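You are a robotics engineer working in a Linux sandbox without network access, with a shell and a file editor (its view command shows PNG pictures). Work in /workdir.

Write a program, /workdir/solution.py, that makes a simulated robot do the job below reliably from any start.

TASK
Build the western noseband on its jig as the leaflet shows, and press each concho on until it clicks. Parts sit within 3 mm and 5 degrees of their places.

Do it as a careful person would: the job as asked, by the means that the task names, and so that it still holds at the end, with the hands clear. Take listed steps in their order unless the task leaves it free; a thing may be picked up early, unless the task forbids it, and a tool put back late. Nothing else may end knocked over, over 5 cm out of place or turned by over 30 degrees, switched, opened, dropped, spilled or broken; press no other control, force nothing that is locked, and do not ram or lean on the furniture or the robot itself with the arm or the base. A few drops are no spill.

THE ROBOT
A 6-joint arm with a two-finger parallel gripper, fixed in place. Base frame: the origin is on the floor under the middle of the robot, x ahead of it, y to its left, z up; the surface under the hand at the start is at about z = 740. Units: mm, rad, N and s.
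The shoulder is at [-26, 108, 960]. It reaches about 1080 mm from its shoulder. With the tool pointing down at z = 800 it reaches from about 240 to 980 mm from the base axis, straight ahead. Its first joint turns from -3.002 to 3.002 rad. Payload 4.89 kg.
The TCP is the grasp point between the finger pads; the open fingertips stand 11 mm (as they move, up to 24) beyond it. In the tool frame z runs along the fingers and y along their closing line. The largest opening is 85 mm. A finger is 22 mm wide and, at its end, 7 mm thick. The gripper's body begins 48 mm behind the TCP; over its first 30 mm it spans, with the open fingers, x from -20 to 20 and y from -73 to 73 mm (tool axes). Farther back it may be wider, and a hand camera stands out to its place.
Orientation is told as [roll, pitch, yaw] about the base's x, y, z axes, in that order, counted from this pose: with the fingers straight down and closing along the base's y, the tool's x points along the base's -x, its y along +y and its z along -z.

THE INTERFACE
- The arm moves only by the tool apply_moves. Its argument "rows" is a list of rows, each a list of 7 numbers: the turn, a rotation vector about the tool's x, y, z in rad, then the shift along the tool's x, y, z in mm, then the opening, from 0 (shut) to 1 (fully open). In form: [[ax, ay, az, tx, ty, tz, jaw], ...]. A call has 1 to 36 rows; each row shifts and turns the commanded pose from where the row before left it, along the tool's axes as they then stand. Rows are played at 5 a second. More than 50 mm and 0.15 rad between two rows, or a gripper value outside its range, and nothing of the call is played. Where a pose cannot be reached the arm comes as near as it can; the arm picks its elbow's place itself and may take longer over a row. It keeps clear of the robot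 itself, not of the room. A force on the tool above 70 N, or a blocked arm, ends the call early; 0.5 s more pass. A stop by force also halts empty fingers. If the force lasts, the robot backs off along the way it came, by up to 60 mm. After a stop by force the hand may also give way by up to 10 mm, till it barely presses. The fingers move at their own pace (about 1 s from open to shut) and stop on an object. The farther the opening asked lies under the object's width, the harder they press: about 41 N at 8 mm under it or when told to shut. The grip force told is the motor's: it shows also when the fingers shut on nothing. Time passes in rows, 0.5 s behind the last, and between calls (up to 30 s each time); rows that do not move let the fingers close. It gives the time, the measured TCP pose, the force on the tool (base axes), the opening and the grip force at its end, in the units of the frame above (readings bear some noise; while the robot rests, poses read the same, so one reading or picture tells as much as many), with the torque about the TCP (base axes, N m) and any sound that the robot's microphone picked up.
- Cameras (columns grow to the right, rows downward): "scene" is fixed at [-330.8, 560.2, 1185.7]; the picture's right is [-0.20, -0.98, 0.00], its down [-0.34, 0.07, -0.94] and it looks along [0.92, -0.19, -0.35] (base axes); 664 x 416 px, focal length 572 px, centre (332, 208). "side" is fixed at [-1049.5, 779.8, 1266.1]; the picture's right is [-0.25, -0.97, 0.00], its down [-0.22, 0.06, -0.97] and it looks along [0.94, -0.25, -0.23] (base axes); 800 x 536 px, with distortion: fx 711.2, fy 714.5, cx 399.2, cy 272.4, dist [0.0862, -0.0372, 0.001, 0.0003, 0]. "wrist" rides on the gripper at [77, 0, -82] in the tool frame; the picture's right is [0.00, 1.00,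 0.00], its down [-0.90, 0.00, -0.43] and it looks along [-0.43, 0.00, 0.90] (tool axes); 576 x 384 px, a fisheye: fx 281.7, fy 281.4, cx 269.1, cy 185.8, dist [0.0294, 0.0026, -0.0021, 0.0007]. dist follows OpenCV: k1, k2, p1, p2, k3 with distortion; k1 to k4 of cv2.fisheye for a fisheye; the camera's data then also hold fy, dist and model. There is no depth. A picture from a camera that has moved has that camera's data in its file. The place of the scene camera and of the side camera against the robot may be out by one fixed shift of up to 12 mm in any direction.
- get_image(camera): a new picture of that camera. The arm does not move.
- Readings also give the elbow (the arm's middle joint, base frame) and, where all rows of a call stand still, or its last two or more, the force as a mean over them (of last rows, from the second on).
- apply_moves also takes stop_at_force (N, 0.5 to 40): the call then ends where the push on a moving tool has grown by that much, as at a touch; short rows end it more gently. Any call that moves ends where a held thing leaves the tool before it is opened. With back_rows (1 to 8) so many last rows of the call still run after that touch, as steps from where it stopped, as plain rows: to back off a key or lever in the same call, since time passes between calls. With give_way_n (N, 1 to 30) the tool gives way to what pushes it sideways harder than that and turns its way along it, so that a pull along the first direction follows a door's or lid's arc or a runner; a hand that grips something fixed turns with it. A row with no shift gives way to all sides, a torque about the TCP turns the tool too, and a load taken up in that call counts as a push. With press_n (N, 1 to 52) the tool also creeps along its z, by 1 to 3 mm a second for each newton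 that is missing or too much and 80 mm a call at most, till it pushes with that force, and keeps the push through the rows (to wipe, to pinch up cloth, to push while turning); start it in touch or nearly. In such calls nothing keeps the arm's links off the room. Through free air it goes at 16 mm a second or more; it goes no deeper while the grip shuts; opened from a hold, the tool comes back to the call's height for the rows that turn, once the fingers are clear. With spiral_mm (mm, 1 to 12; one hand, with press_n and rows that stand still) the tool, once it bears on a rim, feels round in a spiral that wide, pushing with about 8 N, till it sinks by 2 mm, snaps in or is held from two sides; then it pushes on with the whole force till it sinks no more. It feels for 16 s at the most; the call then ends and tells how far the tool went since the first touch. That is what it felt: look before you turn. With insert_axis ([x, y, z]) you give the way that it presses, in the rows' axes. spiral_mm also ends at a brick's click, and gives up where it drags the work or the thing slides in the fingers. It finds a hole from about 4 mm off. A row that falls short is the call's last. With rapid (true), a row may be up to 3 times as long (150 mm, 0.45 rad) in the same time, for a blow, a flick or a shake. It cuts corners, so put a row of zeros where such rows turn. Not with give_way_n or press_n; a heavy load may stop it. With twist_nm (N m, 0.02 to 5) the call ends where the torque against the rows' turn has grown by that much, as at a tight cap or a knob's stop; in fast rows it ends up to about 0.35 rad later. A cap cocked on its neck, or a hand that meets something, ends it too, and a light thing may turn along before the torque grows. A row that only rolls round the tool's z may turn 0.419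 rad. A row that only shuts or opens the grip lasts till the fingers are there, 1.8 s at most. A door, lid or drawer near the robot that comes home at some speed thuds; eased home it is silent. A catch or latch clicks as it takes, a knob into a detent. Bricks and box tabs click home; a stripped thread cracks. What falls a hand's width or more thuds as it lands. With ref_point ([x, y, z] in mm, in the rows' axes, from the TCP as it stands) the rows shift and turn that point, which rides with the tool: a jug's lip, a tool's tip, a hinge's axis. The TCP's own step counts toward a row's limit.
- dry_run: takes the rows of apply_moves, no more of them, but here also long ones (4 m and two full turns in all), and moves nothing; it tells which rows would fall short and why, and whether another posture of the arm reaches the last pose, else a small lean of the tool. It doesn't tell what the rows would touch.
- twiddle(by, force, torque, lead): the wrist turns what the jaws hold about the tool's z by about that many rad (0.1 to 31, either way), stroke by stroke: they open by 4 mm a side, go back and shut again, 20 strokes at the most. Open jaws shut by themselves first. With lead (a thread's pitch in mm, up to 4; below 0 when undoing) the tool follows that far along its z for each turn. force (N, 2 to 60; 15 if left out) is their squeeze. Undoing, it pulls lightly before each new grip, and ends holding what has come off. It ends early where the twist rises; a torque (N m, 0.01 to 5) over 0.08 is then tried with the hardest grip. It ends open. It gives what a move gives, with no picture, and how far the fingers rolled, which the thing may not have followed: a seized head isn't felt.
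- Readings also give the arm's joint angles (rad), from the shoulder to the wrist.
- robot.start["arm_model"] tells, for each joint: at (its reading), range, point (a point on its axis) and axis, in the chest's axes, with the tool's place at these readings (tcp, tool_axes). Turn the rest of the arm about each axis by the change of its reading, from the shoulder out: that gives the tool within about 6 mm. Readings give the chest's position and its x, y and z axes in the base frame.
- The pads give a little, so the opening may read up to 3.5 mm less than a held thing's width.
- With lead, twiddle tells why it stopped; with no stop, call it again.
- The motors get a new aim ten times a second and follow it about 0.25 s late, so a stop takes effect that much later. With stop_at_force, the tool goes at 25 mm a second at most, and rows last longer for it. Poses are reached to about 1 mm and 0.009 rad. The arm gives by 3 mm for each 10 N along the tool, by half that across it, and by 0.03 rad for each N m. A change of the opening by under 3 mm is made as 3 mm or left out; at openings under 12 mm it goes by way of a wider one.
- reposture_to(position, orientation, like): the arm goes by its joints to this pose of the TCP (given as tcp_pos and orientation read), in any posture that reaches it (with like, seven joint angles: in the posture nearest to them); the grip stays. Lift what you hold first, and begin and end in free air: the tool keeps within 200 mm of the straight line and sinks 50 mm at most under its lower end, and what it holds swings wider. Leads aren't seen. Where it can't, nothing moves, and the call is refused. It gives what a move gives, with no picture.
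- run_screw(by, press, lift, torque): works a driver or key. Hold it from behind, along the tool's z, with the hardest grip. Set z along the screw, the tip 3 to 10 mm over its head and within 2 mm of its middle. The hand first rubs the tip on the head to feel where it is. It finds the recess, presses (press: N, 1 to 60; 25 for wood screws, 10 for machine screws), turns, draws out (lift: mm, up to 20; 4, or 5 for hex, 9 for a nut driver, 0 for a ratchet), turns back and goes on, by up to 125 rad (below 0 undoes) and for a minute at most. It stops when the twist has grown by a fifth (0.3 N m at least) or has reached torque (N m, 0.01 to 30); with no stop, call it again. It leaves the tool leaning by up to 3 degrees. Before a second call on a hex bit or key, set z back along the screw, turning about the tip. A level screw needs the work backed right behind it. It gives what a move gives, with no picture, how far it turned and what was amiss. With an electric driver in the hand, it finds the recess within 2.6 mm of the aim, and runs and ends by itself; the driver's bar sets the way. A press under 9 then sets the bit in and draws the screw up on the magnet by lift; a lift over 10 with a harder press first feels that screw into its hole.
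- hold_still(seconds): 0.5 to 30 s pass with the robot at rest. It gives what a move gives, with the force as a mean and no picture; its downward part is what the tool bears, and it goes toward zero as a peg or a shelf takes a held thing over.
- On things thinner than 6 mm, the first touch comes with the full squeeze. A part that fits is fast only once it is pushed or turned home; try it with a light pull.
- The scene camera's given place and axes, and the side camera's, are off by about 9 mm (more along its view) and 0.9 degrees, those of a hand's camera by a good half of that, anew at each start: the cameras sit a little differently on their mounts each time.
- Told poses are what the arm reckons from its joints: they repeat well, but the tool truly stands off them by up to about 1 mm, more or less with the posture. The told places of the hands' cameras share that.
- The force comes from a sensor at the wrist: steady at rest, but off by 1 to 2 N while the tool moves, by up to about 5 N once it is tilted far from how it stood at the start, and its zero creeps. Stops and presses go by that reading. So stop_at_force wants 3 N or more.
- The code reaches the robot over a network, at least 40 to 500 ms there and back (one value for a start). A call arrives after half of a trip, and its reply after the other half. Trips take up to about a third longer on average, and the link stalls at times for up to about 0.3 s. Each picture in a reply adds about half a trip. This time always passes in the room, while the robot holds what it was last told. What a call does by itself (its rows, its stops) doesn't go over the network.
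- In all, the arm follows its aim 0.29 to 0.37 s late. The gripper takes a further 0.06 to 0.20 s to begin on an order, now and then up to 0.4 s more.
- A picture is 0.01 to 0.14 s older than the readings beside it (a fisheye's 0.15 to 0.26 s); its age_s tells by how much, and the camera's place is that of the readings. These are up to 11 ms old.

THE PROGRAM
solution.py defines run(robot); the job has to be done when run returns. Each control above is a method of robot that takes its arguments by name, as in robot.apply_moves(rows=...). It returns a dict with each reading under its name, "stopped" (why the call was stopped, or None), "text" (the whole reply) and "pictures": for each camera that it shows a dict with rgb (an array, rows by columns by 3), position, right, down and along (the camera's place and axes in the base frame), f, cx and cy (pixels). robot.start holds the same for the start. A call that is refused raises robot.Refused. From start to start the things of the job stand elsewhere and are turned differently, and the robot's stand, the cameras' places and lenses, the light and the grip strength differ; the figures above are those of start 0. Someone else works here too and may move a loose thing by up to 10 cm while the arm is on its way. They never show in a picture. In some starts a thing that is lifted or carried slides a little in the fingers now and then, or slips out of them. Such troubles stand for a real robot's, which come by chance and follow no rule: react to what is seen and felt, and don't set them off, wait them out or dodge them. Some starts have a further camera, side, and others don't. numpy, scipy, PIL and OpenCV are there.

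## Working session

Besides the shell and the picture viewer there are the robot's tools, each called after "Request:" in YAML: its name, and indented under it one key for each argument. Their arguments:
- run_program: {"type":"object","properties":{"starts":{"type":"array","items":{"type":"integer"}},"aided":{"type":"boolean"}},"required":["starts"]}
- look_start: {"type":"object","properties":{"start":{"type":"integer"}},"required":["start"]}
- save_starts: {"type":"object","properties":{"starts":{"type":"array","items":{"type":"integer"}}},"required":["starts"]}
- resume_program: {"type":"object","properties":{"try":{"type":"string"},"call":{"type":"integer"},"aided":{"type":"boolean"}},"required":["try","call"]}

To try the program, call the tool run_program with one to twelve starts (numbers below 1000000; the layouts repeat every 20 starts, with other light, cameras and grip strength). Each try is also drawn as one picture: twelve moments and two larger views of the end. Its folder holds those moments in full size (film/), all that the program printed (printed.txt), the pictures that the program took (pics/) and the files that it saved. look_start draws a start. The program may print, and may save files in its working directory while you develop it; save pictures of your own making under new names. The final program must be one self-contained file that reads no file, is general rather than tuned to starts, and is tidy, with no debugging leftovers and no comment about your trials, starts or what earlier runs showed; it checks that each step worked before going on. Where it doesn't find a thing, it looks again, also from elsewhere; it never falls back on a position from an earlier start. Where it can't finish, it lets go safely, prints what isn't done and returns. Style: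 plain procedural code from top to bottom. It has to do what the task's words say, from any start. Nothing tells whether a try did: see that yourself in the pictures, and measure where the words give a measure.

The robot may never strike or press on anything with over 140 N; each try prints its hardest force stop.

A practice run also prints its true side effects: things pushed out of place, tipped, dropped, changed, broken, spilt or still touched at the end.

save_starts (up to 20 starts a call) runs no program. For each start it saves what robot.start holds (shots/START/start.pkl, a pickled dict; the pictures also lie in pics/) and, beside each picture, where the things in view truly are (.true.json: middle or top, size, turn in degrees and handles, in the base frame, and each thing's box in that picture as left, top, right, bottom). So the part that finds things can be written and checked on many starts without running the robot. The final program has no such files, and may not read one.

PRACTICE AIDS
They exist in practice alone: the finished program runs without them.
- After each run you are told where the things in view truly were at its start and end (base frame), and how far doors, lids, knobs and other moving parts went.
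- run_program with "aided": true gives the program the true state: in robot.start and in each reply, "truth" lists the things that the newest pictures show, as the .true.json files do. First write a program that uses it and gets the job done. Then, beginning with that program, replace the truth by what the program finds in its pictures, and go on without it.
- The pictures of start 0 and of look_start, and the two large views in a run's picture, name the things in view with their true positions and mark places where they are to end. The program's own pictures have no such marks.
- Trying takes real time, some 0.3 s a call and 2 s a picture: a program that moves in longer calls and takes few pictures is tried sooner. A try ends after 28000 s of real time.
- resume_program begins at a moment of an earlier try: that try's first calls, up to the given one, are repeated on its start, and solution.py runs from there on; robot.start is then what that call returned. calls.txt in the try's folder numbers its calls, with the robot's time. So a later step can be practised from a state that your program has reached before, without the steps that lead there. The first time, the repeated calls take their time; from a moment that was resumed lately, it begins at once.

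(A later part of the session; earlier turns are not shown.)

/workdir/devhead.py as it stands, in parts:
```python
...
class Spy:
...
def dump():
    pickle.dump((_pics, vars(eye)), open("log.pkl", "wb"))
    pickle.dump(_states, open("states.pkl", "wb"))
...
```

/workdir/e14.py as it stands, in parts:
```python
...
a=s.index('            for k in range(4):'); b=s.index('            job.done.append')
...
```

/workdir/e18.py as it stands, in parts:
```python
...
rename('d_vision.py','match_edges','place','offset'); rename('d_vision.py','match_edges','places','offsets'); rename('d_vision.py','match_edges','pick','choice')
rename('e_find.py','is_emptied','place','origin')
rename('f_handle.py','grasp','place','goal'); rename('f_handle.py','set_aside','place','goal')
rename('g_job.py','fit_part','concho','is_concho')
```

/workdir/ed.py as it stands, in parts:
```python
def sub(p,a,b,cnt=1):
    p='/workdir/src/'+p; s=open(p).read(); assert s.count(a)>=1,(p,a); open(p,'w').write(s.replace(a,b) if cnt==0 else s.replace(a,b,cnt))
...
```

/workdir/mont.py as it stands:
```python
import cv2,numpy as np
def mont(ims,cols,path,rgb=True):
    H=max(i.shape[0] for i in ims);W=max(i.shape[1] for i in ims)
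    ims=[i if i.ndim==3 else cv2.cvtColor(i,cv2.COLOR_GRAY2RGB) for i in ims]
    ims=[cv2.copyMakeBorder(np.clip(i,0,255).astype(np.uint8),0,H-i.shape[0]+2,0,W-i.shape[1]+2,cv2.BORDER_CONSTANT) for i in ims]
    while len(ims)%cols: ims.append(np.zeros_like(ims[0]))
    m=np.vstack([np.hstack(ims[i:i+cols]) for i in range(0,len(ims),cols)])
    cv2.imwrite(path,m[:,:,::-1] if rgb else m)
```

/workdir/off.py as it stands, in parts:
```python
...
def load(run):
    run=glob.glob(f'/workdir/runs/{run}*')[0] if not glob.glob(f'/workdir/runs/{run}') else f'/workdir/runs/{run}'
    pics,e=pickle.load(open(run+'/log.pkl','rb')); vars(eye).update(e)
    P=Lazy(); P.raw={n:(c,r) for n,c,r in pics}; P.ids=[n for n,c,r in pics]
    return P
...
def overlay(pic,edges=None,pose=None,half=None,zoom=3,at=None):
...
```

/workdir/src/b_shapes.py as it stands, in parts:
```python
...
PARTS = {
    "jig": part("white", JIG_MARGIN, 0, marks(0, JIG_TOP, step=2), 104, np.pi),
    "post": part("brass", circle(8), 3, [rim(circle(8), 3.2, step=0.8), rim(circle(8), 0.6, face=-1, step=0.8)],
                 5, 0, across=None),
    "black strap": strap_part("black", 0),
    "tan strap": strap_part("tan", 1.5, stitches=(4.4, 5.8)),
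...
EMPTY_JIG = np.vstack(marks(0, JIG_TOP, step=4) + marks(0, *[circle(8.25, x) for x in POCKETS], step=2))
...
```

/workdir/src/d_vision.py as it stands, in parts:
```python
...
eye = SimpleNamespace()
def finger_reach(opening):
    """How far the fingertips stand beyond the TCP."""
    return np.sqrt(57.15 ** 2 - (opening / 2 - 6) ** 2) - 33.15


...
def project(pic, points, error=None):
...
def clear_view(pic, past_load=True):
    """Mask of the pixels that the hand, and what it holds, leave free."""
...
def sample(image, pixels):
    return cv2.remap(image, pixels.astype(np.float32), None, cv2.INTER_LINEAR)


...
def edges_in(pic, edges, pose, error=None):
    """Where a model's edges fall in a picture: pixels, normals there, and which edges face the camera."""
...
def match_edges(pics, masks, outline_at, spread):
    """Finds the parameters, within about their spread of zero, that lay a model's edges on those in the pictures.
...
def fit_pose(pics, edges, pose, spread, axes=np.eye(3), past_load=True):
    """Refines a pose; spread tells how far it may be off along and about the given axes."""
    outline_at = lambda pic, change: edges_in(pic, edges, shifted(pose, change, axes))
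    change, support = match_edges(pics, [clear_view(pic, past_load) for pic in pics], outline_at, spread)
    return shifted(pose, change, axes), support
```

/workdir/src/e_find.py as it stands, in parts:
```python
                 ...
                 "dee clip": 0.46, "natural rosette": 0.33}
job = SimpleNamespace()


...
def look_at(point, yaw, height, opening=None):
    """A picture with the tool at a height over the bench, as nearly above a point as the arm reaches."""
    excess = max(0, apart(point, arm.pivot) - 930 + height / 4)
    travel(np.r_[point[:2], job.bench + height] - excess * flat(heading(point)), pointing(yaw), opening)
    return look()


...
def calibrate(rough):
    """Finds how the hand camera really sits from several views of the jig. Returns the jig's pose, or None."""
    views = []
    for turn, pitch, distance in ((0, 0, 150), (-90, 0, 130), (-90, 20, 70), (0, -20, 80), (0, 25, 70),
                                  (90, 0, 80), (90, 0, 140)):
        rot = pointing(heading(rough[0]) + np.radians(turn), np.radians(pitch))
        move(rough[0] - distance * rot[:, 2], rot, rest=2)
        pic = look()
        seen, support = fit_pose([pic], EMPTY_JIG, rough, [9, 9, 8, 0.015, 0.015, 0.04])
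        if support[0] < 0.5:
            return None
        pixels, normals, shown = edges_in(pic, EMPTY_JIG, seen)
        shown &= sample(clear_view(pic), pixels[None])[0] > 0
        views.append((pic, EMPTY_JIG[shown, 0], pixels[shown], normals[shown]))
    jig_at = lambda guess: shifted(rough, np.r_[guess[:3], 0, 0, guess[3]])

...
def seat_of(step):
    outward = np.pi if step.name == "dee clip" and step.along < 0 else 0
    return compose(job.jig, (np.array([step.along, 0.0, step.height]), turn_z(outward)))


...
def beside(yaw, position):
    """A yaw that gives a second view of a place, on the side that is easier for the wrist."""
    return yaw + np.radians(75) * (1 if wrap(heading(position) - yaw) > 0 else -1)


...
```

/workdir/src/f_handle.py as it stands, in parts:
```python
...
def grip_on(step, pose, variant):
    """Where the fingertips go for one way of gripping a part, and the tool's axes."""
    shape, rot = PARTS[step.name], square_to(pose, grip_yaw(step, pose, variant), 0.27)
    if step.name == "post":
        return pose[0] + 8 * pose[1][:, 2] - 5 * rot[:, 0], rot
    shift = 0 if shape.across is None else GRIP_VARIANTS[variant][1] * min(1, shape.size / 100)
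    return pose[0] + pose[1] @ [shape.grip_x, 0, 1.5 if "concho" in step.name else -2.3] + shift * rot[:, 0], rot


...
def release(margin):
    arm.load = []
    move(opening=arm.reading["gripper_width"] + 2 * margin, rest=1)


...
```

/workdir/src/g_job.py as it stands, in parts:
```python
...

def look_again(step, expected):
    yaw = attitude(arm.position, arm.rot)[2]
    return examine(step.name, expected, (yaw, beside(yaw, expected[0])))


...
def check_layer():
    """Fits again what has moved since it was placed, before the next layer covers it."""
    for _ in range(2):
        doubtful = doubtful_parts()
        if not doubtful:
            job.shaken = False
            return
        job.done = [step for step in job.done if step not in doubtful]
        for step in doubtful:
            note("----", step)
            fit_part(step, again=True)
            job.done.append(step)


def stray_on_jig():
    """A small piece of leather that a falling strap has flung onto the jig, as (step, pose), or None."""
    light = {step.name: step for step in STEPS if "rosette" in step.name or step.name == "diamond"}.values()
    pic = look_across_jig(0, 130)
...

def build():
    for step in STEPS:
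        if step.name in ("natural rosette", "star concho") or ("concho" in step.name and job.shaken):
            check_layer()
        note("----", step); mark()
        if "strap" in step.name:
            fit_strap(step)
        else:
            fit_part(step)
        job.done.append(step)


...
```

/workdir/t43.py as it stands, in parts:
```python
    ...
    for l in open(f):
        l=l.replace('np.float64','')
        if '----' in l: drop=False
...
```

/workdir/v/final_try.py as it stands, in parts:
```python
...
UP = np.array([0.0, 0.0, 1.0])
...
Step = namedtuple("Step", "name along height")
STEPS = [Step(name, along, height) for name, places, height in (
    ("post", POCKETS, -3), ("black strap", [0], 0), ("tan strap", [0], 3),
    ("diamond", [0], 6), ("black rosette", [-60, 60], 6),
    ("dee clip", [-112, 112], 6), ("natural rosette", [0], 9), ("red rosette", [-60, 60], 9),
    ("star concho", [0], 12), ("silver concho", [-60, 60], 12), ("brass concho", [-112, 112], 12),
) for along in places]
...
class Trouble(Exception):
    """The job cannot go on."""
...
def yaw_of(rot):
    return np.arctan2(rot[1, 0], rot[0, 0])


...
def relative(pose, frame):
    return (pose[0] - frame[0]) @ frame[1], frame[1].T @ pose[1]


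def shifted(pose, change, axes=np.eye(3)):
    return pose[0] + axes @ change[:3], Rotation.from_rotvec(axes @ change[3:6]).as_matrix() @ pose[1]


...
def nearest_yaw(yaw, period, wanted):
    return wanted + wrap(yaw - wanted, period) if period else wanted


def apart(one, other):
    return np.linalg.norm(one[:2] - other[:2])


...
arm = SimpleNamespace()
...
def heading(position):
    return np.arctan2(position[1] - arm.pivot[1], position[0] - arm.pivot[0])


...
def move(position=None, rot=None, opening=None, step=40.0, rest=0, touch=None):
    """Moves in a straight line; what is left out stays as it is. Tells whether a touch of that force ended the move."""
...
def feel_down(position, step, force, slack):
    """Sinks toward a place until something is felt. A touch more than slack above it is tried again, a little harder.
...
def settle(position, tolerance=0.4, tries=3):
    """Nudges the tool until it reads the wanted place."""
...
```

View /workdir/runs/050_start196/film.png

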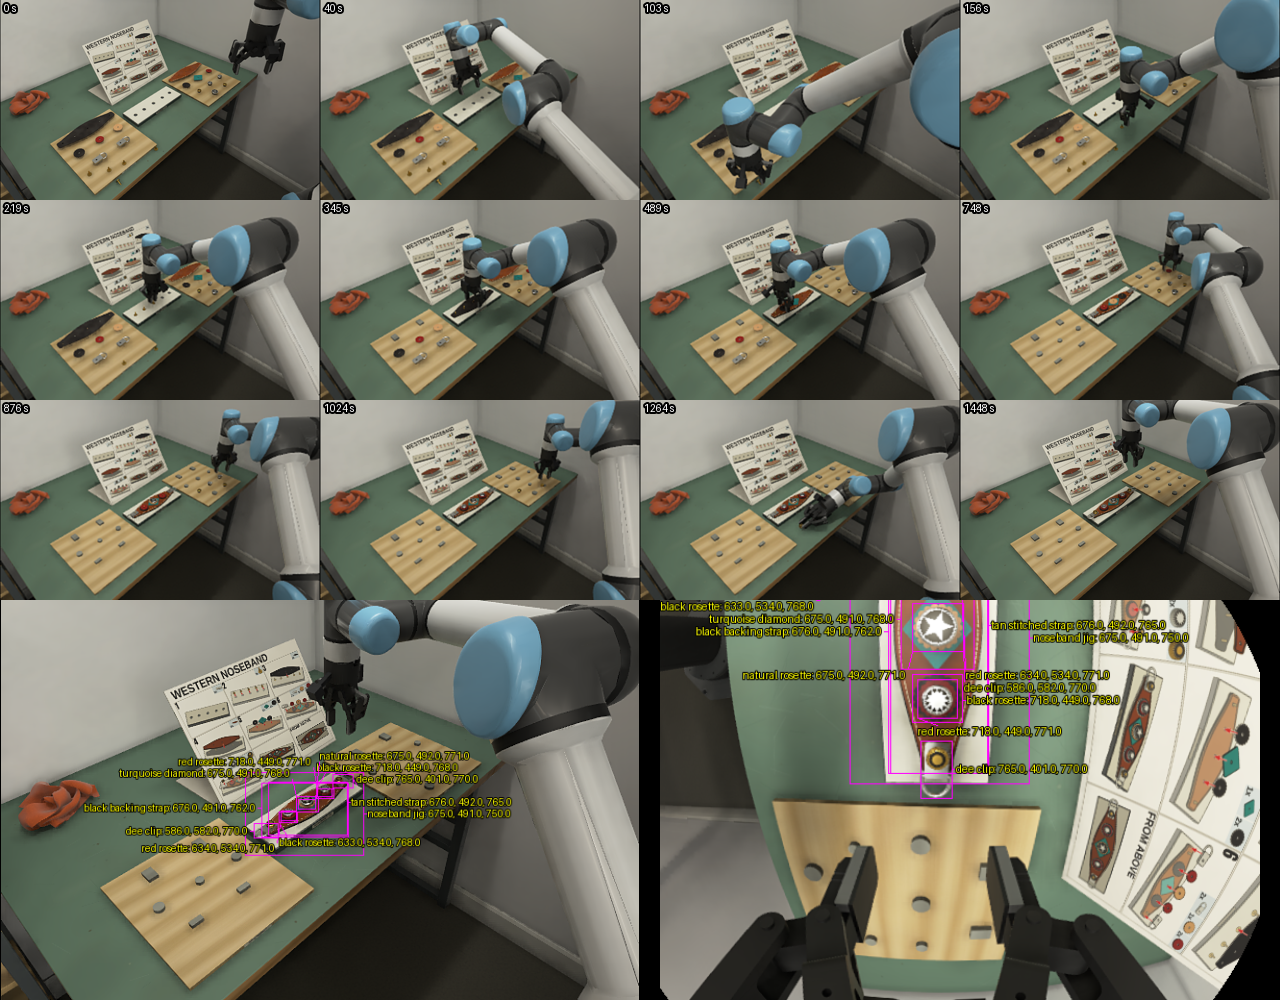

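```bash
cd /workdir && for s in 193 196; do echo == $s; sed 's/np.float64//g; s/array//g; s/  */ /g' runs/050_start$s/notes.txt | grep -E "calibration"; sed 's/np.float64//g; s/array//g; s/  */ /g' runs/050_start$s/notes.txt | grep -v "force on the tool changed" | awk '/----/{on=($0~/concho/)} on{print}' | grep -E "examine|gripped|MISHAP|----" | cut -c1-150; done
```

```text
== 193
[30] calibration 0.20 [-1. 8.63 0.59] [0.92 0.88 0.93 0.88 0.9 0.88 0.9 ]
[447] ---- Step(name='star concho', along=0, height=12)
[451] examine star concho (([580.11, 136.63, 756.08]), (24.5), (0.0)) 0.73 1.00
[455] gripped star concho [580.3 137.43 785.47] o[-0.002, -0.002, -0.197] F[-3.3, 1.1, 8.7] w22.8/2.3 [579.85 136.63 781.47] None
[456] MISHAP the fingers missed the part
[465] examine star concho (([580.13, 136.32, 755.89]), (24.8), (0.0)) 0.69 1.00
[471] gripped star concho [580.49 136.15 778.67] o[-0.004, -0.004, -1.45] F[-1.6, -0.3, 0.8] w31.6/35.6 [580.13 136.32 780.56] None
[487] examine star concho (([542.11, 370.4 , 773.07]), (-133.2), (0.0)) 0.67 1.00
[496] examine star concho (([542.37, 371.02, 771.83]), (-61.1), (0.0)) 0.67 1.00
[502] ---- Step(name='silver concho', along=-60, height=12)
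[506] examine silver concho (([717.94, 80.54, 755.51]), (12.6), (0.0)) 0.68 1.00
[511] gripped silver concho [717.27 80.66 782.11] o[-0.005, 0.002, -0.039] F[-1.4, -0.2, 1.5] w24.8/34.7 [717.52 80.71 781.96] None
[519] MISHAP the part slipped out of the fingers
[528] examine silver concho (([582.18, 414.46, 772.99]), (25.2), (0.0)) 0.67 1.00
[533] gripped silver concho [582.17 413.99 796.48] o[0.002, 0.0, 0.7] F[-1.0, -0.3, 0.9] w24.8/35.8 [582.18 414.46 798.15] None
[545] examine silver concho (([582.84, 414.39, 772.69]), (-103.5), (0.0)) 0.65 1.00
[555] examine silver concho (([582.71, 414.94, 771.93]), (-103.7), (0.0)) 0.65 1.00
[561] ---- Step(name='silver concho', along=60, height=12)
[565] examine silver concho (([656.61, 146.07, 755.15]), (12.5), (0.0)) 0.68 1.00
[569] gripped silver concho [656.24 146.75 781.56] o[0.002, -0.002, 0.478] F[-1.1, 0.2, 0.9] w24.8/36.5 [656.25 146.64 781.96] None
[581] examine silver concho (([500.53, 325.75, 773.5 ]), (-132.6), (0.0)) 0.67 1.00
[589] examine silver concho (([500.78, 326.53, 771.84]), (-132.9), (0.0)) 0.61 1.00
[589] ---- Step(name='brass concho', along=-112, height=12)
[593] examine brass concho (([641.65, 71.14, 756.21]), (0.0), (0.0)) 0.64 0.80
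[600] gripped brass concho [641.8 70.75 781.46] o[-0.003, 0.0, 0.121] F[-1.0, -0.9, 0.0] w19.6/43.4 [641.41 71.27 782.2 ] None
[614] examine brass concho (([618.35, 452.67, 772.83]), (-133.3), (0.0)) 0.57 0.78
[622] examine brass concho (([618.31, 452.91, 771.65]), (-133.3), (0.0)) 0.60 0.86
[622] ---- Step(name='brass concho', along=112, height=12)
[626] examine brass concho (([594.94, 211.84, 755.3 ]), (0.0), (0.0)) 0.63 0.88
[633] gripped brass concho [594.59 212.15 781.94] o[-0.002, 0.002, 0.375] F[-1.0, -0.6, 0.3] w0.0/34.0 [594.37 211.98 782.2 ] None
[634] MISHAP the fingers missed the part
[643] examine brass concho (([603.84, 197.46, 747.13]), (0.0), (0.0)) 0.60 0.85
[648] gripped brass concho [603.55 197.75 770.77] o[-0.001, 0.0, -1.148] F[-0.1, -0.2, 1.0] w20.0/43.1 [603.84 197.46 772.54] None
[663] examine brass concho (([466.07, 289.22, 773. ]), (-133.3), (0.0)) 0.61 0.88
[671] examine brass concho (([466.25, 288.69, 771.2 ]), (-133.3), (0.0)) 0.59 0.83
== 196
[30] calibration 0.34 [ 4.99 -4.07 -4.98] [0.84 0.84 0.79 0.93 0.89 0.89 0.89]
[468] ---- Step(name='star concho', along=0, height=12)
[472] examine star concho (([756.05, 185.18, 759.65]), (25.4), (0.0)) 0.76 0.99
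[477] gripped star concho [756.71 185.34 787.61] o[0.0, -0.002, -0.182] F[-2.2, -0.7, 6.7] w22.5/0.4 [756.09 185.17 784.22] None
[478] MISHAP the fingers missed the part
[487] examine star concho (([756.29, 185.42, 759.12]), (25.6), (0.0)) 0.75 0.98
[491] gripped star concho [755.96 185.1 782.71] o[-0.003, -0.005, -1.438] F[-0.7, -0.2, 0.4] w31.5/25.2 [756.29 185.42 783.79] None
[507] examine star concho (([675.39, 490.24, 776.88]), (-45.3), (0.0)) 0.74 0.99
[515] examine star concho (([675.76, 490.36, 775.64]), (-45.5), (0.0)) 0.73 0.99
[521] ---- Step(name='silver concho', along=-60, height=12)
[525] examine silver concho (([894.22, 130.31, 759.14]), (13.2), (0.0)) 0.75 1.00
[532] gripped silver concho [894.85 130.28 787.6 ] o[-0.005, 0.0, -0.028] F[-1.9, -1.6, 5.5] w15.5/1.4 [894.09 130.39 784.71] None
[533] MISHAP the fingers missed the part
[542] examine silver concho (([894.65, 125.86, 759.61]), (15.2), (0.0)) 0.74 1.00
[546] gripped silver concho [894.33 125.94 783.06] o[-0.004, 0.0, -1.567] F[-0.3, -0.1, 0.6] w24.8/25.0 [894.65 125.86 784.78] None
[561] examine silver concho (([633.87, 532.74, 776.69]), (-16.3), (0.0)) 0.72 1.00
[569] examine silver concho (([634.02, 533.09, 775.53]), (-16.3), (0.0)) 0.71 1.00
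[575] ---- Step(name='silver concho', along=60, height=12)
[579] examine silver concho (([832.05, 195.51, 759.73]), (13.2), (0.0)) 0.74 1.00
[585] gripped silver concho [831.79 195.44 784.49] o[-0.002, 0.0, 0.496] F[-0.4, 0.0, 0.2] w24.8/24.6 [832.11 195.47 784.71] None
[597] examine silver concho (([718.01, 447.72, 776.94]), (-15.5), (0.0)) 0.69 1.00
[605] examine silver concho (([718.61, 447.92, 775.93]), (-15.6), (0.0)) 0.72 1.00
[605] ---- Step(name='brass concho', along=-112, height=12)
[609] examine brass concho (([818.41, 119.89, 759. ]), (0.0), (0.0)) 0.67 0.62
[614] gripped brass concho [818.16 120.02 784.99] o[0.002, 0.003, 0.157] F[-0.4, 0.2, 0.9] w19.5/29.8 [818.17 120.04 784.96] None
[617] MISHAP the part slipped out of the fingers
[626] examine brass concho (([817.03, 135.34, 763.09]), (-135.4), (145.4)) 0.59 1.00
[639] gripped brass concho [818.9 134.31 785.99] o[-0.007, -0.002, 1.939] F[1.4, 0.8, 9.0] w8.4/29.5 [817.6 133.88 780.73] None
[640] MISHAP the fingers missed the part
[649] examine brass concho (([816.4 , 137.79, 758.73]), (180.0), (180.0)) 0.68 1.00
[655] gripped brass concho [815.95 143.06 775.23] o[0.002, -0.525, -1.318] F[-2.1, 0.1, 10.0] w19.9/29.8 [815.05 143.07 776.93] None
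[668] examine brass concho (([524.95, 470.41, 750.53]), (180.0), (180.0)) 0.63 1.00
[674] gripped brass concho [520.96 474.06 766.26] o[0.002, -0.524, -0.707] F[-0.7, -1.7, 8.8] w19.9/29.7 [520.81 473.96 768.74] None
[686] examine brass concho (([518.4 , 469.91, 757.47]), (180.0), (180.0)) 0.20 1.00
[694] examine brass concho (([519.77, 474.49, 749.38]), (180.0), (180.0)) 0.74 1.00
[699] gripped brass concho [514.47 478.57 766.19] o[0.002, -0.527, -0.695] F[-0.1, -0.4, 2.9] w19.5/30.0 [515.6 477.99 767.58] 2.01
[711] examine brass concho (([521.1 , 469.11, 765.06]), (180.0), (180.0)) 0.20 0.94
[719] examine brass concho (([524.07, 478.92, 749.9 ]), (180.0), (180.0)) 0.74 1.00
[725] gripped brass concho [519.02 482.58 766.14] o[0.002, -0.531, -0.692] F[0.0, -0.5, 2.6] w19.9/29.8 [519.9 482.43 768.1 ] 1.84
[737] examine brass concho (([534.72, 456.85, 753.07]), (-120.8), (91.4)) 0.59 0.85
[741] gripped brass concho [533.19 459.7 773.02] o[-0.002, -0.005, -1.058] F[-0.5, 0.0, 1.0] w19.5/30.6 [533.37 459.25 772.91] None
[753] examine brass concho (([534.74, 456.99, 741.84]), (0.0), (0.0)) 0.71 0.41
[759] gripped brass concho [534.82 456.61 764.86] o[-0.004, -0.002, -0.73] F[-0.6, 0.1, 0.3] w19.5/30.3 [534.74 456.99 767.25] None
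[772] examine brass concho (([597.24, 570.27, 776.51]), (-45.2), (0.0)) 0.59 0.66
[781] examine brass concho (([596.97, 569.88, 775.85]), (-45.2), (0.0)) 0.62 0.55
[787] ---- Step(name='brass concho', along=112, height=12)
[791] examine brass concho (([770.06, 260.43, 758.91]), (0.0), (0.0)) 0.65 0.68
[797] gripped brass concho [769.68 261.02 787.51] o[0.0, -0.004, 0.356] F[-1.4, -0.1, 5.9] w0.0/22.0 [769.71 260.57 784.96] None
[798] MISHAP the fingers missed the part
[807] examine brass concho (([773.42, 250.91, 757.02]), (-1.0), (32.4)) 0.63 0.75
[820] gripped brass concho [773.75 249.81 779.17] o[-0.004, 0.0, 1.941] F[-0.6, 0.1, 0.0] w19.9/29.3 [773.96 249.54 779.24] None
[832] examine brass concho (([535.05, 455.82, 742.27]), (0.0), (0.0)) 0.72 0.53
[838] gripped brass concho [535.03 456.51 765.89] o[0.0, -0.002, -0.729] F[-0.3, 0.3, 0.1] w19.9/29.4 [535.05 455.82 767.67] None
[852] examine brass concho (([755.65, 411.83, 777.13]), (-45.2), (0.0)) 0.63 0.74
[861] examine brass concho (([755.78, 411.48, 775.52]), (-45.2), (0.0)) 0.63 0.67
```

```bash
cd /workdir && cat > t45.py <<'EOF'
import re,glob,pickle,numpy as np
rows=[]
for d in sorted(glob.glob('runs/04[6-9]*')+glob.glob('runs/05*')):
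    t=open(d+'/notes.txt').read()
    ph=[float(m.group(1).split()[2]) for m in re.finditer(r'press home 20 \[([^\]]*)\]',t)]
    cal=re.search(r'calibration \S+ \[([^\]]*)\]',t).group(1).split()
    st=pickle.load(open(d+'/states.pkl','rb')); e,j,a=pickle.loads(st[min(st)])
    miss=len(re.findall('missed',t))
    if ph: rows.append((j['bench']-740,np.median(ph),a['bias'][2])); print(d[-12:], f"bench {j['bench']-740:5.2f} bias {a['bias'][2]:5.2f} press", np.round(ph,1), 'sum', round(j['bench']-740+np.median(ph),2), 'miss',miss)
r=np.array(rows); print(r.mean(0),r.std(0),np.corrcoef(r.T)); print((r[:,0]+r[:,1]).std(), (r[:,0]+r[:,1]-r[:,2]).std())
EOF
python3 t45.py; grep -B3 "press home" runs/050_start193/notes.txt | head -8 | cut -c1-250
```

```text
046_start171 bench  0.93 bias -0.14 press [-0.4 -0.1 -0.4 -0.5 -0.1] sum 0.55 miss 0
046_start172 bench  0.50 bias -0.20 press [-0.  -0.2 -0.2  0.  -0.1] sum 0.39 miss 0
046_start173 bench  1.23 bias -0.56 press [-0.8 -1.  -0.9 -0.7] sum 0.38 miss 0
046_start174 bench  0.36 bias -0.29 press [-0.   0.1 -0.5 -0.3  0. ] sum 0.34 miss 1
046_start175 bench  0.58 bias -0.03 press [-0.4 -0.1 -0.3 -0.4 -0.4] sum 0.22 miss 0
046_start176 bench  1.02 bias  0.02 press [-0.9 -0.9 -0.8 -0.7 -0.9] sum 0.15 miss 1
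046_start177 bench  0.09 bias -0.14 press [-0.2 -0.1 -0.2 -0.2 -0.2] sum -0.1 miss 0
046_start179 bench -0.47 bias -0.13 press [-0.7 -0.3 -0.7 -0.5 -0.7] sum -1.15 miss 3
047_start198 bench  0.14 bias -0.31 press [-0.1 -0.2 -0.4 -0.4 -0.5] sum -0.26 miss 0
048_start180 bench  0.47 bias -0.14 press [-0.3 -0.6 -0.4 -0.3 -0.5] sum 0.09 miss 0
048_start181 bench -1.32 bias -0.16 press [1.3 1.3 1.1 1.2 1.3] sum -0.04 miss 0
048_start182 bench  0.44 bias -0.28 press [-0.4 -0.3 -0.5 -0.5 -0.3] sum 0.0 miss 0
048_start183 bench -0.58 bias -0.24 press [-0.3 -0.2 -0.  -0.2  0.1] sum -0.75 miss 0
048_start184 bench  0.30 bias -0.07 press [ 0.1  0.4 -0.1  0.   0.2] sum 0.38 miss 0
048_start185 bench  0.58 bias -0.21 press [-0.1  0.  -0.1 -0.4 -0.2] sum 0.45 miss 0
048_start186 bench  0.08 bias -0.24 press [-0.3 -0.3 -0.5 -0.2 -0.2] sum -0.19 miss 0
048_start187 bench  1.27 bias -0.12 press [ 0.1 -0.3 -0.3 -0.3 -0.3] sum 0.95 miss 0
048_start188 bench  1.47 bias -0.12 press [-0.6 -0.7 -0.4 -0.7 -0.4] sum 0.91 miss 0
048_start189 bench  0.61 bias -0.06 press [ 0.3  0.4 -0.1  0.4  0.2] sum 0.89 miss 0
049_start190 bench  0.73 bias -0.12 press [-0.6 -0.7 -0.6 -0.6 -0.5] sum 0.15 miss 0
050_start191 bench -0.24 bias -0.13 press [0.2 0.1 0.1 0.2 0.4] sum -0.08 miss 0
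050_start192 bench -0.52 bias -0.08 press [0.  0.1 0.3 0.  0.3] sum -0.38 miss 0
050_start193 bench -0.70 bias -1.15 press [-1.2 -1.4 -1.2 -1.3 -0.8] sum -1.92 miss 2
050_start194 bench  0.70 bias -0.08 press [-0.1 -0.3 -0.6 -0.2 -0.3] sum 0.42 miss 0
050_start195 bench  0.08 bias -0.14 press [ 0.2 -0.2  0.1 -0.1  0.1] sum 0.17 miss 0
050_start196 bench  2.05 bias -0.07 press [-2.  -1.7 -1.8 -1.9 -1.7] sum 0.24 miss 4
050_start197 bench -0.23 bias -0.20 press [-0.6 -0.5 -0.  -0.1  0. ] sum -0.36 miss 0
050_start199 bench  0.87 bias -0.07 press [-0.5 -0.3 -0.2 -0.4 -0.3] sum 0.57 miss 0
050_start202 bench  0.53 bias -0.23 press [-0.2 -0.2 -0.2 -0.4 -0. ] sum 0.37 miss 0
050_start203 bench  0.52 bias -0.08 press [0.4 0.1 0.1 0.3 0.3] sum 0.8 miss 0
050_start204 bench  0.47 bias  0.05 press [-0.2 -0.1 -0.  -0.2 -0.2] sum 0.32 miss 0
050_start208 bench  0.39 bias -0.35 press [-0.2 -0.3 -0.3 -0.4 -0.6] sum 0.1 miss 0
[ 0.38678662 -0.273125   -0.19006195] [0.67205452 0.5056953  0.20784791] [[ 1.         -0.5481104   0.27781085]
 [-0.5481104   1.          0.31693583]
 [ 0.27781085  0.31693583  1.        ]]
0.5786441966170179 0.4835214285369705
[487] examine star concho (array([542.11, 370.4 , 773.07]), np.float64(-133.2), np.float64(0.0)) 0.67 1.00
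[487] seated? [-0.08  1.02  1.77] 0.14 0.00
[491]    ! [541.67 371.07 801.77] o[0.0, 0.001, 0.655] F[-0.8, -0.3, 2.8] w0.0/32.7 ['heard: snap', "stopped in row 7: the force on the tool changed by as much as was asked; the commanded pose now lies on the row's line, as far along as the tool got"
[491] press home 20 [ 0.36  0.03 -1.22] True
--
[545] examine silver concho (array([582.84, 414.39, 772.69]), np.float64(-103.5), np.float64(0.0)) 0.65 1.00
[545] seated? [-0.08  0.57  1.39] -0.15 0.00
[550]    ! [582.98 414.63 801.57] o[0.003, -0.004, 0.667] F[-1.1, -0.4, 2.4] w0.0/32.8 ['heard: snap', "stopped in row 7: the force on the tool changed by as much as was asked; the commanded pose now lies on the row's line, as far along as the tool g
```

```bash
cd /workdir && cat > t46.py <<'EOF'
from t35 import *
import os
def note(*a): pass
import off; off.__dict__['note']=note
for d in sorted(glob.glob('/workdir/runs/050*')):
    run=os.path.basename(d); P=load(run); st=pickle.load(open(d+'/states.pkl','rb'))
    e,j,a=pickle.loads(st[max(st)]); vars(job).update(j)
    t=open(d+'/notes.txt').read(); import re
    t=t[t.index("Step(name='brass concho', along=-112"):]
    out=[]
    for m in re.finditer(r'\[(\d+)\] examine brass concho \(array\(\[([^\]]*)\]',t):
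        n=int(m.group(1)); p=np.array([float(x) for x in m.group(2).split(',')])
        for s in STEPS:
            if s.name=='dee clip' and apart(seat_of(s)[0],p)<4:
                i=P.ids.index(n); pics=[P[k] for k in P.ids[i-1:i+1]]
                ed=PARTS['dee clip'].edges; ed=ed[np.hypot(*ed[:,0,:2].T)>10.5]
                pose,sup=fit_pose(pics,ed,seat_of(s),[.7,.7,.7,0,0,.08])
                sh,tu=relative(pose,seat_of(s)); out.append(f"{s.along}:{np.degrees(yaw_of(tu)):.1f}({sup.min():.2f})")
    print(run,f"jig {np.degrees(yaw_of(job.jig[1])):.1f}",*out)
EOF
python3 t46.py
```

```text
050_start191 jig -44.9 -112:0.7(0.59) -112:0.9(0.61) 112:-0.0(0.60) 112:-0.1(0.63)
050_start192 jig -125.1 -112:-0.1(0.67) -112:-0.2(0.65) 112:-0.1(0.60) 112:0.1(0.59)
050_start193 jig -133.3 -112:-2.4(0.57) -112:-3.0(0.57) 112:5.1(0.51) 112:2.5(0.53)
050_start194 jig -45.1 -112:-0.3(0.62) -112:-0.5(0.60) 112:-0.2(0.67) 112:0.0(0.65)
050_start195 jig -135.5 -112:-0.3(0.63) -112:-0.0(0.64) 112:-0.1(0.59) 112:-0.3(0.63)
050_start196 jig -45.2 -112:1.1(0.66) -112:0.9(0.60) 112:-2.0(0.65) 112:-2.1(0.63)
050_start197 jig -45.0 -112:1.2(0.66) -112:1.1(0.58) 112:-0.2(0.67) 112:-0.4(0.65)
050_start199 jig -45.2 -112:-0.7(0.61) -112:-1.4(0.54) 112:-0.9(0.59) 112:-1.3(0.60)
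050_start202 jig 36.0 -112:0.1(0.62) -112:0.5(0.61) 112:-1.2(0.60) 112:-2.1(0.67)
050_start203 jig -114.9 -112:0.5(0.62) -112:0.5(0.56) 112:-0.2(0.56) 112:-0.1(0.58)
050_start204 jig 51.4 -112:-0.3(0.64) -112:0.6(0.63) 112:2.2(0.65) 112:2.5(0.64)
050_start208 jig 45.7 -112:0.9(0.54) -112:2.0(0.59) 112:0.8(0.56) 112:0.4(0.57)
```

```bash
cd /workdir && sed 's/np.float64//g; s/array//g; s/  */ /g' runs/050_start193/notes.txt | grep -v "force on the tool changed" | tail -42 | cut -c1-150; cat > t47.py <<'EOF'
from t35 import *
run='050_start193'; P=load(run); st=pickle.load(open(f'runs/{run}/states.pkl','rb')); e,j,a=pickle.loads(st[max(st)]); vars(job).update(j)
ims=[]
for along,ids in ((-112,[k for k in P.ids if 600<k<=622]),(112,[k for k in P.ids if 648<k<=671])):
    s=[s for s in STEPS if s.name=='dee clip' and s.along==along][0]
    for k in ids: ims.append(overlay(P[k],PARTS['dee clip'].edges[::3],seat_of(s),half=60,zoom=2.4))
mont(ims,5,'v/a.png')
EOF
python3 t47.py
```

```text
[561] ---- Step(name='silver concho', along=60, height=12)
[565] examine silver concho (([656.61, 146.07, 755.15]), (12.5), (0.0)) 0.68 1.00
[569] gripped silver concho [656.24 146.75 781.56] o[0.002, -0.002, 0.478] F[-1.1, 0.2, 0.9] w24.8/36.5 [656.25 146.64 781.96] None
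[573] jig [0.08 0.79 0. ] -0.06 [0.87]
[573] in hand 0 [-0.18 0.3 0.19] [ 0.04 0.16 -0.22] [0.73 0.74 0.74]
[575] felt 8.18 [-0.9, -1.6, 2.4]
[575] down [-0.57 0.09 -3.18]
[581] examine silver concho (([500.53, 325.75, 773.5 ]), (-132.6), (0.0)) 0.67 1.00
[581] seated? [0.88 1.31 2.2 ] 0.71 0.00
[584] press home 20 [ 0.22 0.34 -1.15] True
[589] examine silver concho (([500.78, 326.53, 771.84]), (-132.9), (0.0)) 0.61 1.00
[589] seated? [0.14 0.95 0.54] 0.42 0.00
[589] ---- Step(name='brass concho', along=-112, height=12)
[589] candidates brass concho [(0.88, 636, 75), (0.86, 594, 208), (0.65, 157, 529), (0.54, 229, 475), (0.51, 181, 504), (0.5, 201, 572), (0.48, 170, 6
[593] examine brass concho (([641.65, 71.14, 756.21]), (0.0), (0.0)) 0.64 0.80
[600] gripped brass concho [641.8 70.75 781.46] o[-0.003, 0.0, 0.121] F[-1.0, -0.9, 0.0] w19.6/43.4 [641.41 71.27 782.2 ] None
[605] jig [-0. -0.74 0. ] 0.03 [0.76]
[605] in hand 0 [-0.09 0.24 -0.24] [ 0.03 -0.02 0. ] [0.68 0.71 0.71]
[608] felt 7.86 [-0.5, -0.6, 1.7]
[608] down [-0.3 0.79 -2.87]
[614] examine brass concho (([618.35, 452.67, 772.83]), (-133.3), (0.0)) 0.57 0.78
[614] seated? [-0.29 0.11 1.53] 0.00 0.00
[617] press home 20 [ 0.64 1.05 -1.32] True
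[622] examine brass concho (([618.31, 452.91, 771.65]), (-133.3), (0.0)) 0.60 0.86
[622] seated? [-0.43 -0.09 0.35] 0.00 0.00
[622] ---- Step(name='brass concho', along=112, height=12)
[626] examine brass concho (([594.94, 211.84, 755.3 ]), (0.0), (0.0)) 0.63 0.88
[632] ! [594.19 211.95 781.64] o[-0.002, 0.003, 0.375] F[-0.4, -0.6, 0.6] w0.0/33.9 ['stopped in row 1: the held thing left the tool; the commanded po
[633] gripped brass concho [594.59 212.15 781.94] o[-0.002, 0.002, 0.375] F[-1.0, -0.6, 0.3] w0.0/34.0 [594.37 211.98 782.2 ] None
[634] MISHAP the fingers missed the part
[639] candidates brass concho [(0.76, 602, 198)]
[643] examine brass concho (([603.84, 197.46, 747.13]), (0.0), (0.0)) 0.60 0.85
[648] gripped brass concho [603.55 197.75 770.77] o[-0.001, 0.0, -1.148] F[-0.1, -0.2, 1.0] w20.0/43.1 [603.84 197.46 772.54] None
[652] jig [-0.08 1.15 0. ] 0.04 [0.87]
[652] in hand 0 [-1.57 0.26 -0.65] [0.03 0.01 0. ] [0.66 0.71 0.7 ]
[657] felt 7.02 [-1.1, -1.1, 2.9]
[657] down [-1.08 -0.36 -2.02]
[663] examine brass concho (([466.07, 289.22, 773. ]), (-133.3), (0.0)) 0.61 0.88
[663] seated? [-0.88 1.18 1.7 ] 0.00 0.00
[666] press home 20 [ 0.83 0.56 -0.85] True
[671] examine brass concho (([466.25, 288.69, 771.2 ]), (-133.3), (0.0)) 0.59 0.83
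[671] seated? [-0.61 1.68 -0.1 ] 0.00 0.00
```

View /workdir/v/a.png

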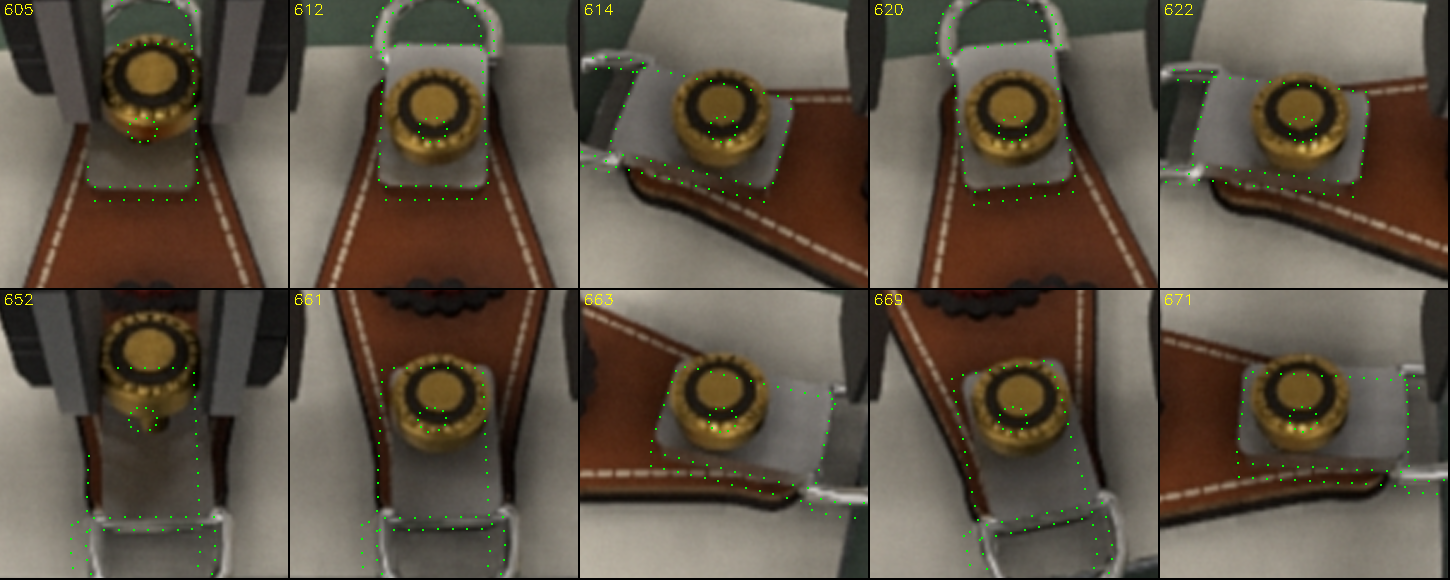

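```bash
cd /workdir && cat > t48.py <<'EOF'
import re,glob,pickle,numpy as np
for d in sorted(glob.glob('runs/04[6-9]*')+glob.glob('runs/05*')):
    t=open(d+'/notes.txt').read(); along=0; X=[];Y=[]
    for l in t.split('\n'):
        m=re.search(r"---- Step\(name='([a-z ]*)', along=(-?\d+)",l)
        if m: along=int(m.group(2)); first=True
        m=re.search(r"\] jig \[([^\]]*)\] (\S+)",l)
        if m and along and first: X.append(along); Y.append(float(m.group(1).split()[1])); first=False
    X,Y=np.array(X),np.array(Y); k=np.polyfit(X,Y,1)
    st=pickle.load(open(d+'/states.pkl','rb')); e,j,a=pickle.loads(st[min(st)])
    print(d[-12:], f"yaw {np.degrees(np.arctan2(j['jig'][1][1,0],j['jig'][1][0,0])):7.1f} slope@112 {k[0]*112:5.2f} resid {np.std(Y-np.polyval(k,X)):.2f}", np.round(e['error'][:3],1), np.round(np.degrees(e['error'][3:]),2))
EOF
python3 t48.py
```

```text
046_start171 yaw   -45.0 slope@112 -0.05 resid 0.24 [-0.3 -7.6 -4.3] [-0.49  0.67  0.04]
046_start172 yaw  -125.2 slope@112  0.52 resid 0.18 [-3.8 -5.8 -1.8] [-0.54 -0.1   0.09]
046_start173 yaw  -133.0 slope@112  0.19 resid 0.17 [ -4.    2.2 -13.3] [0.29 0.4  0.15]
046_start174 yaw   -44.7 slope@112 -0.52 resid 0.14 [-3.2 -0.4 -7.4] [ 0.15  0.54 -0.35]
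046_start175 yaw  -135.4 slope@112  0.33 resid 0.15 [-2.9  1.3 -9.6] [-0.84  0.22 -0.09]
046_start176 yaw   -45.2 slope@112  0.33 resid 0.23 [ 3.1 -1.3 -0.8] [ 0.71 -0.2  -0.2 ]
046_start177 yaw   -45.3 slope@112  0.27 resid 0.17 [ 1.6 -2.7  3.3] [ 0.53 -0.03  0.18]
046_start178 yaw   -44.9 slope@112 -0.24 resid 0.17 [-0.9  4.7 -1.1] [ 0.11 -0.55  0.16]
046_start179 yaw   -45.0 slope@112 -0.04 resid 0.16 [-2.8 -0.4  8. ] [0.04 0.05 0.21]
047_start198 yaw   -44.9 slope@112  0.08 resid 0.21 [-3.7  2.   5. ] [-0.3  -0.33 -0.37]
048_start180 yaw    21.2 slope@112 -0.96 resid 0.17 [-0.7  3.8 -0.7] [-0.56 -0.   -0.78]
048_start181 yaw   -45.1 slope@112  0.48 resid 0.31 [ 0.8  4.6 -0.8] [ 0.26 -0.08  0.24]
048_start182 yaw    35.7 slope@112  0.77 resid 0.22 [-0.6  2.2 -2.3] [ 0.27 -0.28  0.45]
048_start183 yaw  -115.5 slope@112  1.13 resid 0.15 [ 8.5 -5.7  1.4] [-0.6  -0.12  0.97]
048_start184 yaw    51.2 slope@112 -0.06 resid 0.11 [-6.1 -1.7 -1.2] [-0.28  0.5  -0.18]
048_start185 yaw   -45.3 slope@112  0.23 resid 0.33 [-3.2 -0.2 -6.9] [-0.18 -0.12  0.36]
048_start186 yaw   -44.8 slope@112 -0.11 resid 0.26 [ 5.7  0.8 12.5] [-0.15  0.4  -0.15]
048_start187 yaw   -47.0 slope@112  0.10 resid 0.33 [ 0.6  5.4 -0.6] [-0.22 -0.34  0.  ]
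048_start188 yaw    46.0 slope@112 -0.56 resid 0.25 [ 0.7  1.9 -4. ] [-0.11 -0.19  0.69]
048_start189 yaw   -44.9 slope@112 -0.07 resid 0.13 [ 2.8 -0.6  0.8] [ 0.1  -0.01  0.45]
049_start190 yaw  -132.5 slope@112  0.48 resid 0.17 [ -0.7  -6.9 -11.8] [-0.12 -0.27  0.19]
050_start191 yaw   -44.9 slope@112 -0.35 resid 0.24 [-0.3  4.   4.3] [ 0.08 -0.12 -0.21]
050_start192 yaw  -125.0 slope@112  0.16 resid 0.16 [ 8.1 -0.1 -9.6] [-0.25 -0.06  0.3 ]
050_start193 yaw  -133.3 slope@112  0.96 resid 0.18 [-1.   8.6  0.6] [ 0.06 -0.26  0.45]
050_start194 yaw   -45.1 slope@112  0.32 resid 0.21 [ 6.3 -0.8  4. ] [-0.16  0.25  0.39]
050_start195 yaw  -135.5 slope@112  0.35 resid 0.09 [ 2.8  4.1 -4.4] [ 0.48 -0.09 -0.23]
050_start196 yaw   -45.2 slope@112  0.36 resid 0.30 [ 5.  -4.1 -5. ] [ 0.01 -0.18  0.45]
050_start197 yaw   -45.0 slope@112 -0.05 resid 0.19 [-3.4  0.7  1.3] [0.11 0.18 0.62]
050_start199 yaw   -45.1 slope@112  0.32 resid 0.14 [-2.4 -1.5  5. ] [0.16 0.18 0.84]
050_start202 yaw    36.0 slope@112  0.41 resid 0.16 [ 3.9 -1.8 -1.8] [ 0.08  0.16 -0.12]
050_start203 yaw  -114.8 slope@112 -0.30 resid 0.13 [-1.5  3.7  3.4] [0.02 0.63 0.26]
050_start204 yaw    51.4 slope@112 -0.30 resid 0.17 [-1.9  0.2 10.1] [-0.22  0.08 -0.31]
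050_start208 yaw    45.7 slope@112  0.01 resid 0.12 [-0.9 -4.4 -5.3] [0.09 0.12 0.4 ]
```

```bash
cd /workdir && cat > t49.py <<'EOF'
from off import *
import re,os,sys
def solve(pics,rough):
    eye.error=np.zeros(6); views=[]
    for pic in pics:
        seen, support = fit_pose([pic], EMPTY_JIG, rough, [9, 9, 8, 0.015, 0.015, 0.04])
        pixels, normals, shown = edges_in(pic, EMPTY_JIG, seen)
        shown &= sample(clear_view(pic), pixels[None])[0] > 0
        views.append((pic, EMPTY_JIG[shown, 0], pixels[shown], normals[shown],support[0]))
    jig_at = lambda guess: shifted(rough, np.r_[guess[:3], 0, 0, guess[3]])
    def misses(guess):
        position, rot = jig_at(guess)
        return np.concatenate([((project(pic, position + points @ rot.T, guess[4:]) - pixels) * normals).sum(1) for pic, points, pixels, normals,_ in views])
    guess = least_squares(misses, np.r_[0, 0, 0, 0, eye.error], x_scale="jac", loss="soft_l1").x
    outline_at = lambda pic, change: edges_in(pic, EMPTY_JIG, jig_at(guess + change), (guess + change)[4:])
    change, support = match_edges(pics, [clear_view(pic) for pic in pics], outline_at,[1.5, 1.5, 1.5, 0.005, 1.5, 1.5, 1.5, 0.008, 0.008, 0.008])
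    eye.error = (guess + change)[4:]
    return jig_at(guess + change),[v[-1] for v in views]
for run in ('048_start180','048_start183','050_start193','048_start182','048_start188','050_start196','048_start181','050_start203'):
    P=load(run); d='runs/'+run; t=open(d+'/notes.txt').read(); hov=[]; along=0
    for l in t.split('\n'):
        m=re.search(r"---- Step\(name='([a-z ]*)', along=(-?\d+)",l)
        if m: along=int(m.group(2)); first=True
        m=re.search(r"\[(\d+)\] jig \[",l)
        if m and along and first: hov.append((along,int(m.group(1)))); first=False
    st=pickle.load(open(d+'/states.pkl','rb')); e,j,a=pickle.loads(st[min(st)])
    cal=[P[k] for k in P.ids[8:15]]
    for extra in ([],[P[hov[0][1]],P[hov[3][1]]]):
        jig,sup=solve(cal+extra,j['jig'])
        r=[]
        for al,k in hov[4:]:
            f,s=fit_pose([P[k]], PARTS["jig"].edges, jig, [1.5, 1.5, 0, 0, 0, 0.008]); sh,tu=relative(f,jig); r.append((al,sh[1]+al*yaw_of(tu)))
        r=np.array(r); k=np.polyfit(*r.T,1)
        print(run,len(extra),f"yaw {np.degrees(yaw_of(jig[1])):.2f} z {jig[0][2]:.2f} slope {k[0]*112:.2f} rms {np.sqrt((r[:,1]**2).mean()):.2f}",np.degrees(eye.error[3:]),np.array(sup[7:]))
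EOF
python3 t49.py
```

```text
048_start180 0 yaw 21.17 z 760.46 slope -0.91 rms 0.69 [-0.56 -0.   -0.78] []
048_start180 2 yaw 20.76 z 760.44 slope -0.11 rms 0.15 [-0.53 -0.16 -0.4 ] [0.87 0.91]
048_start183 0 yaw -115.54 z 759.40 slope 0.96 rms 0.74 [-0.6  -0.14  1.  ] []
048_start183 2 yaw -115.06 z 759.46 slope 0.02 rms 0.13 [-0.58  0.01  0.54] [0.88 0.75]
050_start193 0 yaw -133.31 z 759.28 slope 0.89 rms 0.70 [ 0.07 -0.26  0.44] []
050_start193 2 yaw -132.97 z 759.27 slope 0.22 rms 0.25 [ 0.09 -0.11  0.12] [0.92 0.89]
048_start182 0 yaw 35.73 z 760.44 slope 0.79 rms 0.62 [ 0.27 -0.28  0.45] []
048_start182 2 yaw 36.14 z 760.50 slope -0.00 rms 0.14 [ 0.24 -0.11  0.07] [0.9  0.93]
048_start188 0 yaw 45.99 z 761.46 slope -0.57 rms 0.47 [-0.11 -0.18  0.69] []
048_start188 2 yaw 45.78 z 761.54 slope -0.17 rms 0.21 [-0.15 -0.27  0.88] [0.89 0.93]
050_start196 0 yaw -45.26 z 762.02 slope 0.41 rms 0.34 [ 0.   -0.2   0.48] []
050_start196 2 yaw -45.02 z 761.96 slope -0.07 rms 0.14 [-0.11 -0.08  0.27] [0.94 0.92]
048_start181 0 yaw -45.09 z 758.64 slope 0.82 rms 0.82 [ 0.27 -0.08  0.23] []
048_start181 2 yaw -44.73 z 759.57 slope 0.16 rms 0.57 [-0.01  0.04 -0.07] [0.93 0.91]
050_start203 0 yaw -114.84 z 760.52 slope -0.37 rms 0.31 [0.02 0.62 0.25] []
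050_start203 2 yaw -115.05 z 760.50 slope 0.05 rms 0.15 [0.05 0.56 0.45] [0.91 0.88]
```

```bash
cd /workdir && cat > e19.py <<'EOF'
from ed import *
sub('e_find.py', '''    for turn, pitch, distance in ((0, 0, 150), (-90, 0, 130), (-90, 20, 70), (0, -20, 80), (0, 25, 70),
                                  (90, 0, 80), (90, 0, 140)):
''', '''    for along, turn, pitch, distance in CALIBRATION_VIEWS:
''')
sub('e_find.py', '''        move(rough[0] - distance * rot[:, 2], rot, rest=2)
''', '''        move(rough[0] + along * rough[1][:, 0] - distance * rot[:, 2], rot, rest=2)
''')
sub('e_find.py', '''job = SimpleNamespace()
''', '''# The place along the jig that the tool points at, the tool's turn and pitch in degrees, and its distance.
CALIBRATION_VIEWS = ((0, 0, 0, 150), (0, -90, 0, 130), (0, -90, 20, 70), (0, 0, -20, 80), (0, 0, 25, 70),
                     (-110, 0, 0, 70), (110, 0, 0, 70), (0, 90, 0, 80), (0, 90, 0, 140))
job = SimpleNamespace()
''')
sub('f_handle.py', '''1.5 if "concho" in step.name else -2.3]''', '''0 if "concho" in step.name else -2.3]''')
sub('g_job.py', '''def build():''', '''def square_dee(step):
    """Brings a dee clip back into line, if its concho has turned it, by shutting the fingers on it."""
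    (position, axes), shape = seat_of(step), PARTS[step.name]
    yaw = nearest_yaw(yaw_of(axes), np.pi, heading(position))
    edges = shape.edges[np.linalg.norm(shape.edges[:, 0, :2], axis=1) > PARTS["brass concho"].size + 1]
    for _ in range(3):
        pics = [look_at(position, view, 72, 55) for view in (beside(yaw, position), yaw)]
        pose, support = fit_pose(pics, edges, (position, axes), [0.7, 0.7, 0.7, 0, 0, 0.15])
        note("dee twist", np.degrees(yaw_of(axes.T @ pose[1])), support)
        if support.min() < 0.4 or abs(yaw_of(axes.T @ pose[1])) < np.radians(DEE_LIMIT):
            return
        goal = pose[0] + 8 * axes[:, 0] + (1 + finger_reach(shape.width)) * UP
        move(goal + 22 * UP, opening=shape.width + 16, rest=1)
        settle(goal + 22 * UP)
        if (feel_down(goal, 5, 4, 2) or 0) < 2:
            move(opening=shape.width - 5)
            release(6)
    raise Trouble("a dee clip stays out of line")


def build():''')
sub('g_job.py', '''        job.done.append(step)


def withdraw''', '''        job.done.append(step)
        if step.name == "brass concho":
            square_dee(Step("dee clip", step.along, 6))


def withdraw''')
sub('g_job.py', '''def look_again(step, expected):''', '''DEE_LIMIT = 3.2


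def look_again(step, expected):''')
EOF
python3 e19.py && cat > xdee.py <<'EOF'

# dev: twists each dee after its concho, then lets square_dee put it right
_square = square_dee
def square_dee(step):
    position, axes = seat_of(step); yaw = nearest_yaw(yaw_of(axes), np.pi, heading(position)) + 0.14 * np.sign(step.along)
    goal = position + (1 + finger_reach(23)) * UP
    look_at(position, yaw, 72, 45); settle(arm.position); feel_down(goal, 5, 4, 2); move(opening=18); release(6)
    _square(step)
_run = run
def run(robot):
    try: _run(Spy(robot))
    finally: dump()
EOF
./build.sh xdee.py
```

```text
built
```

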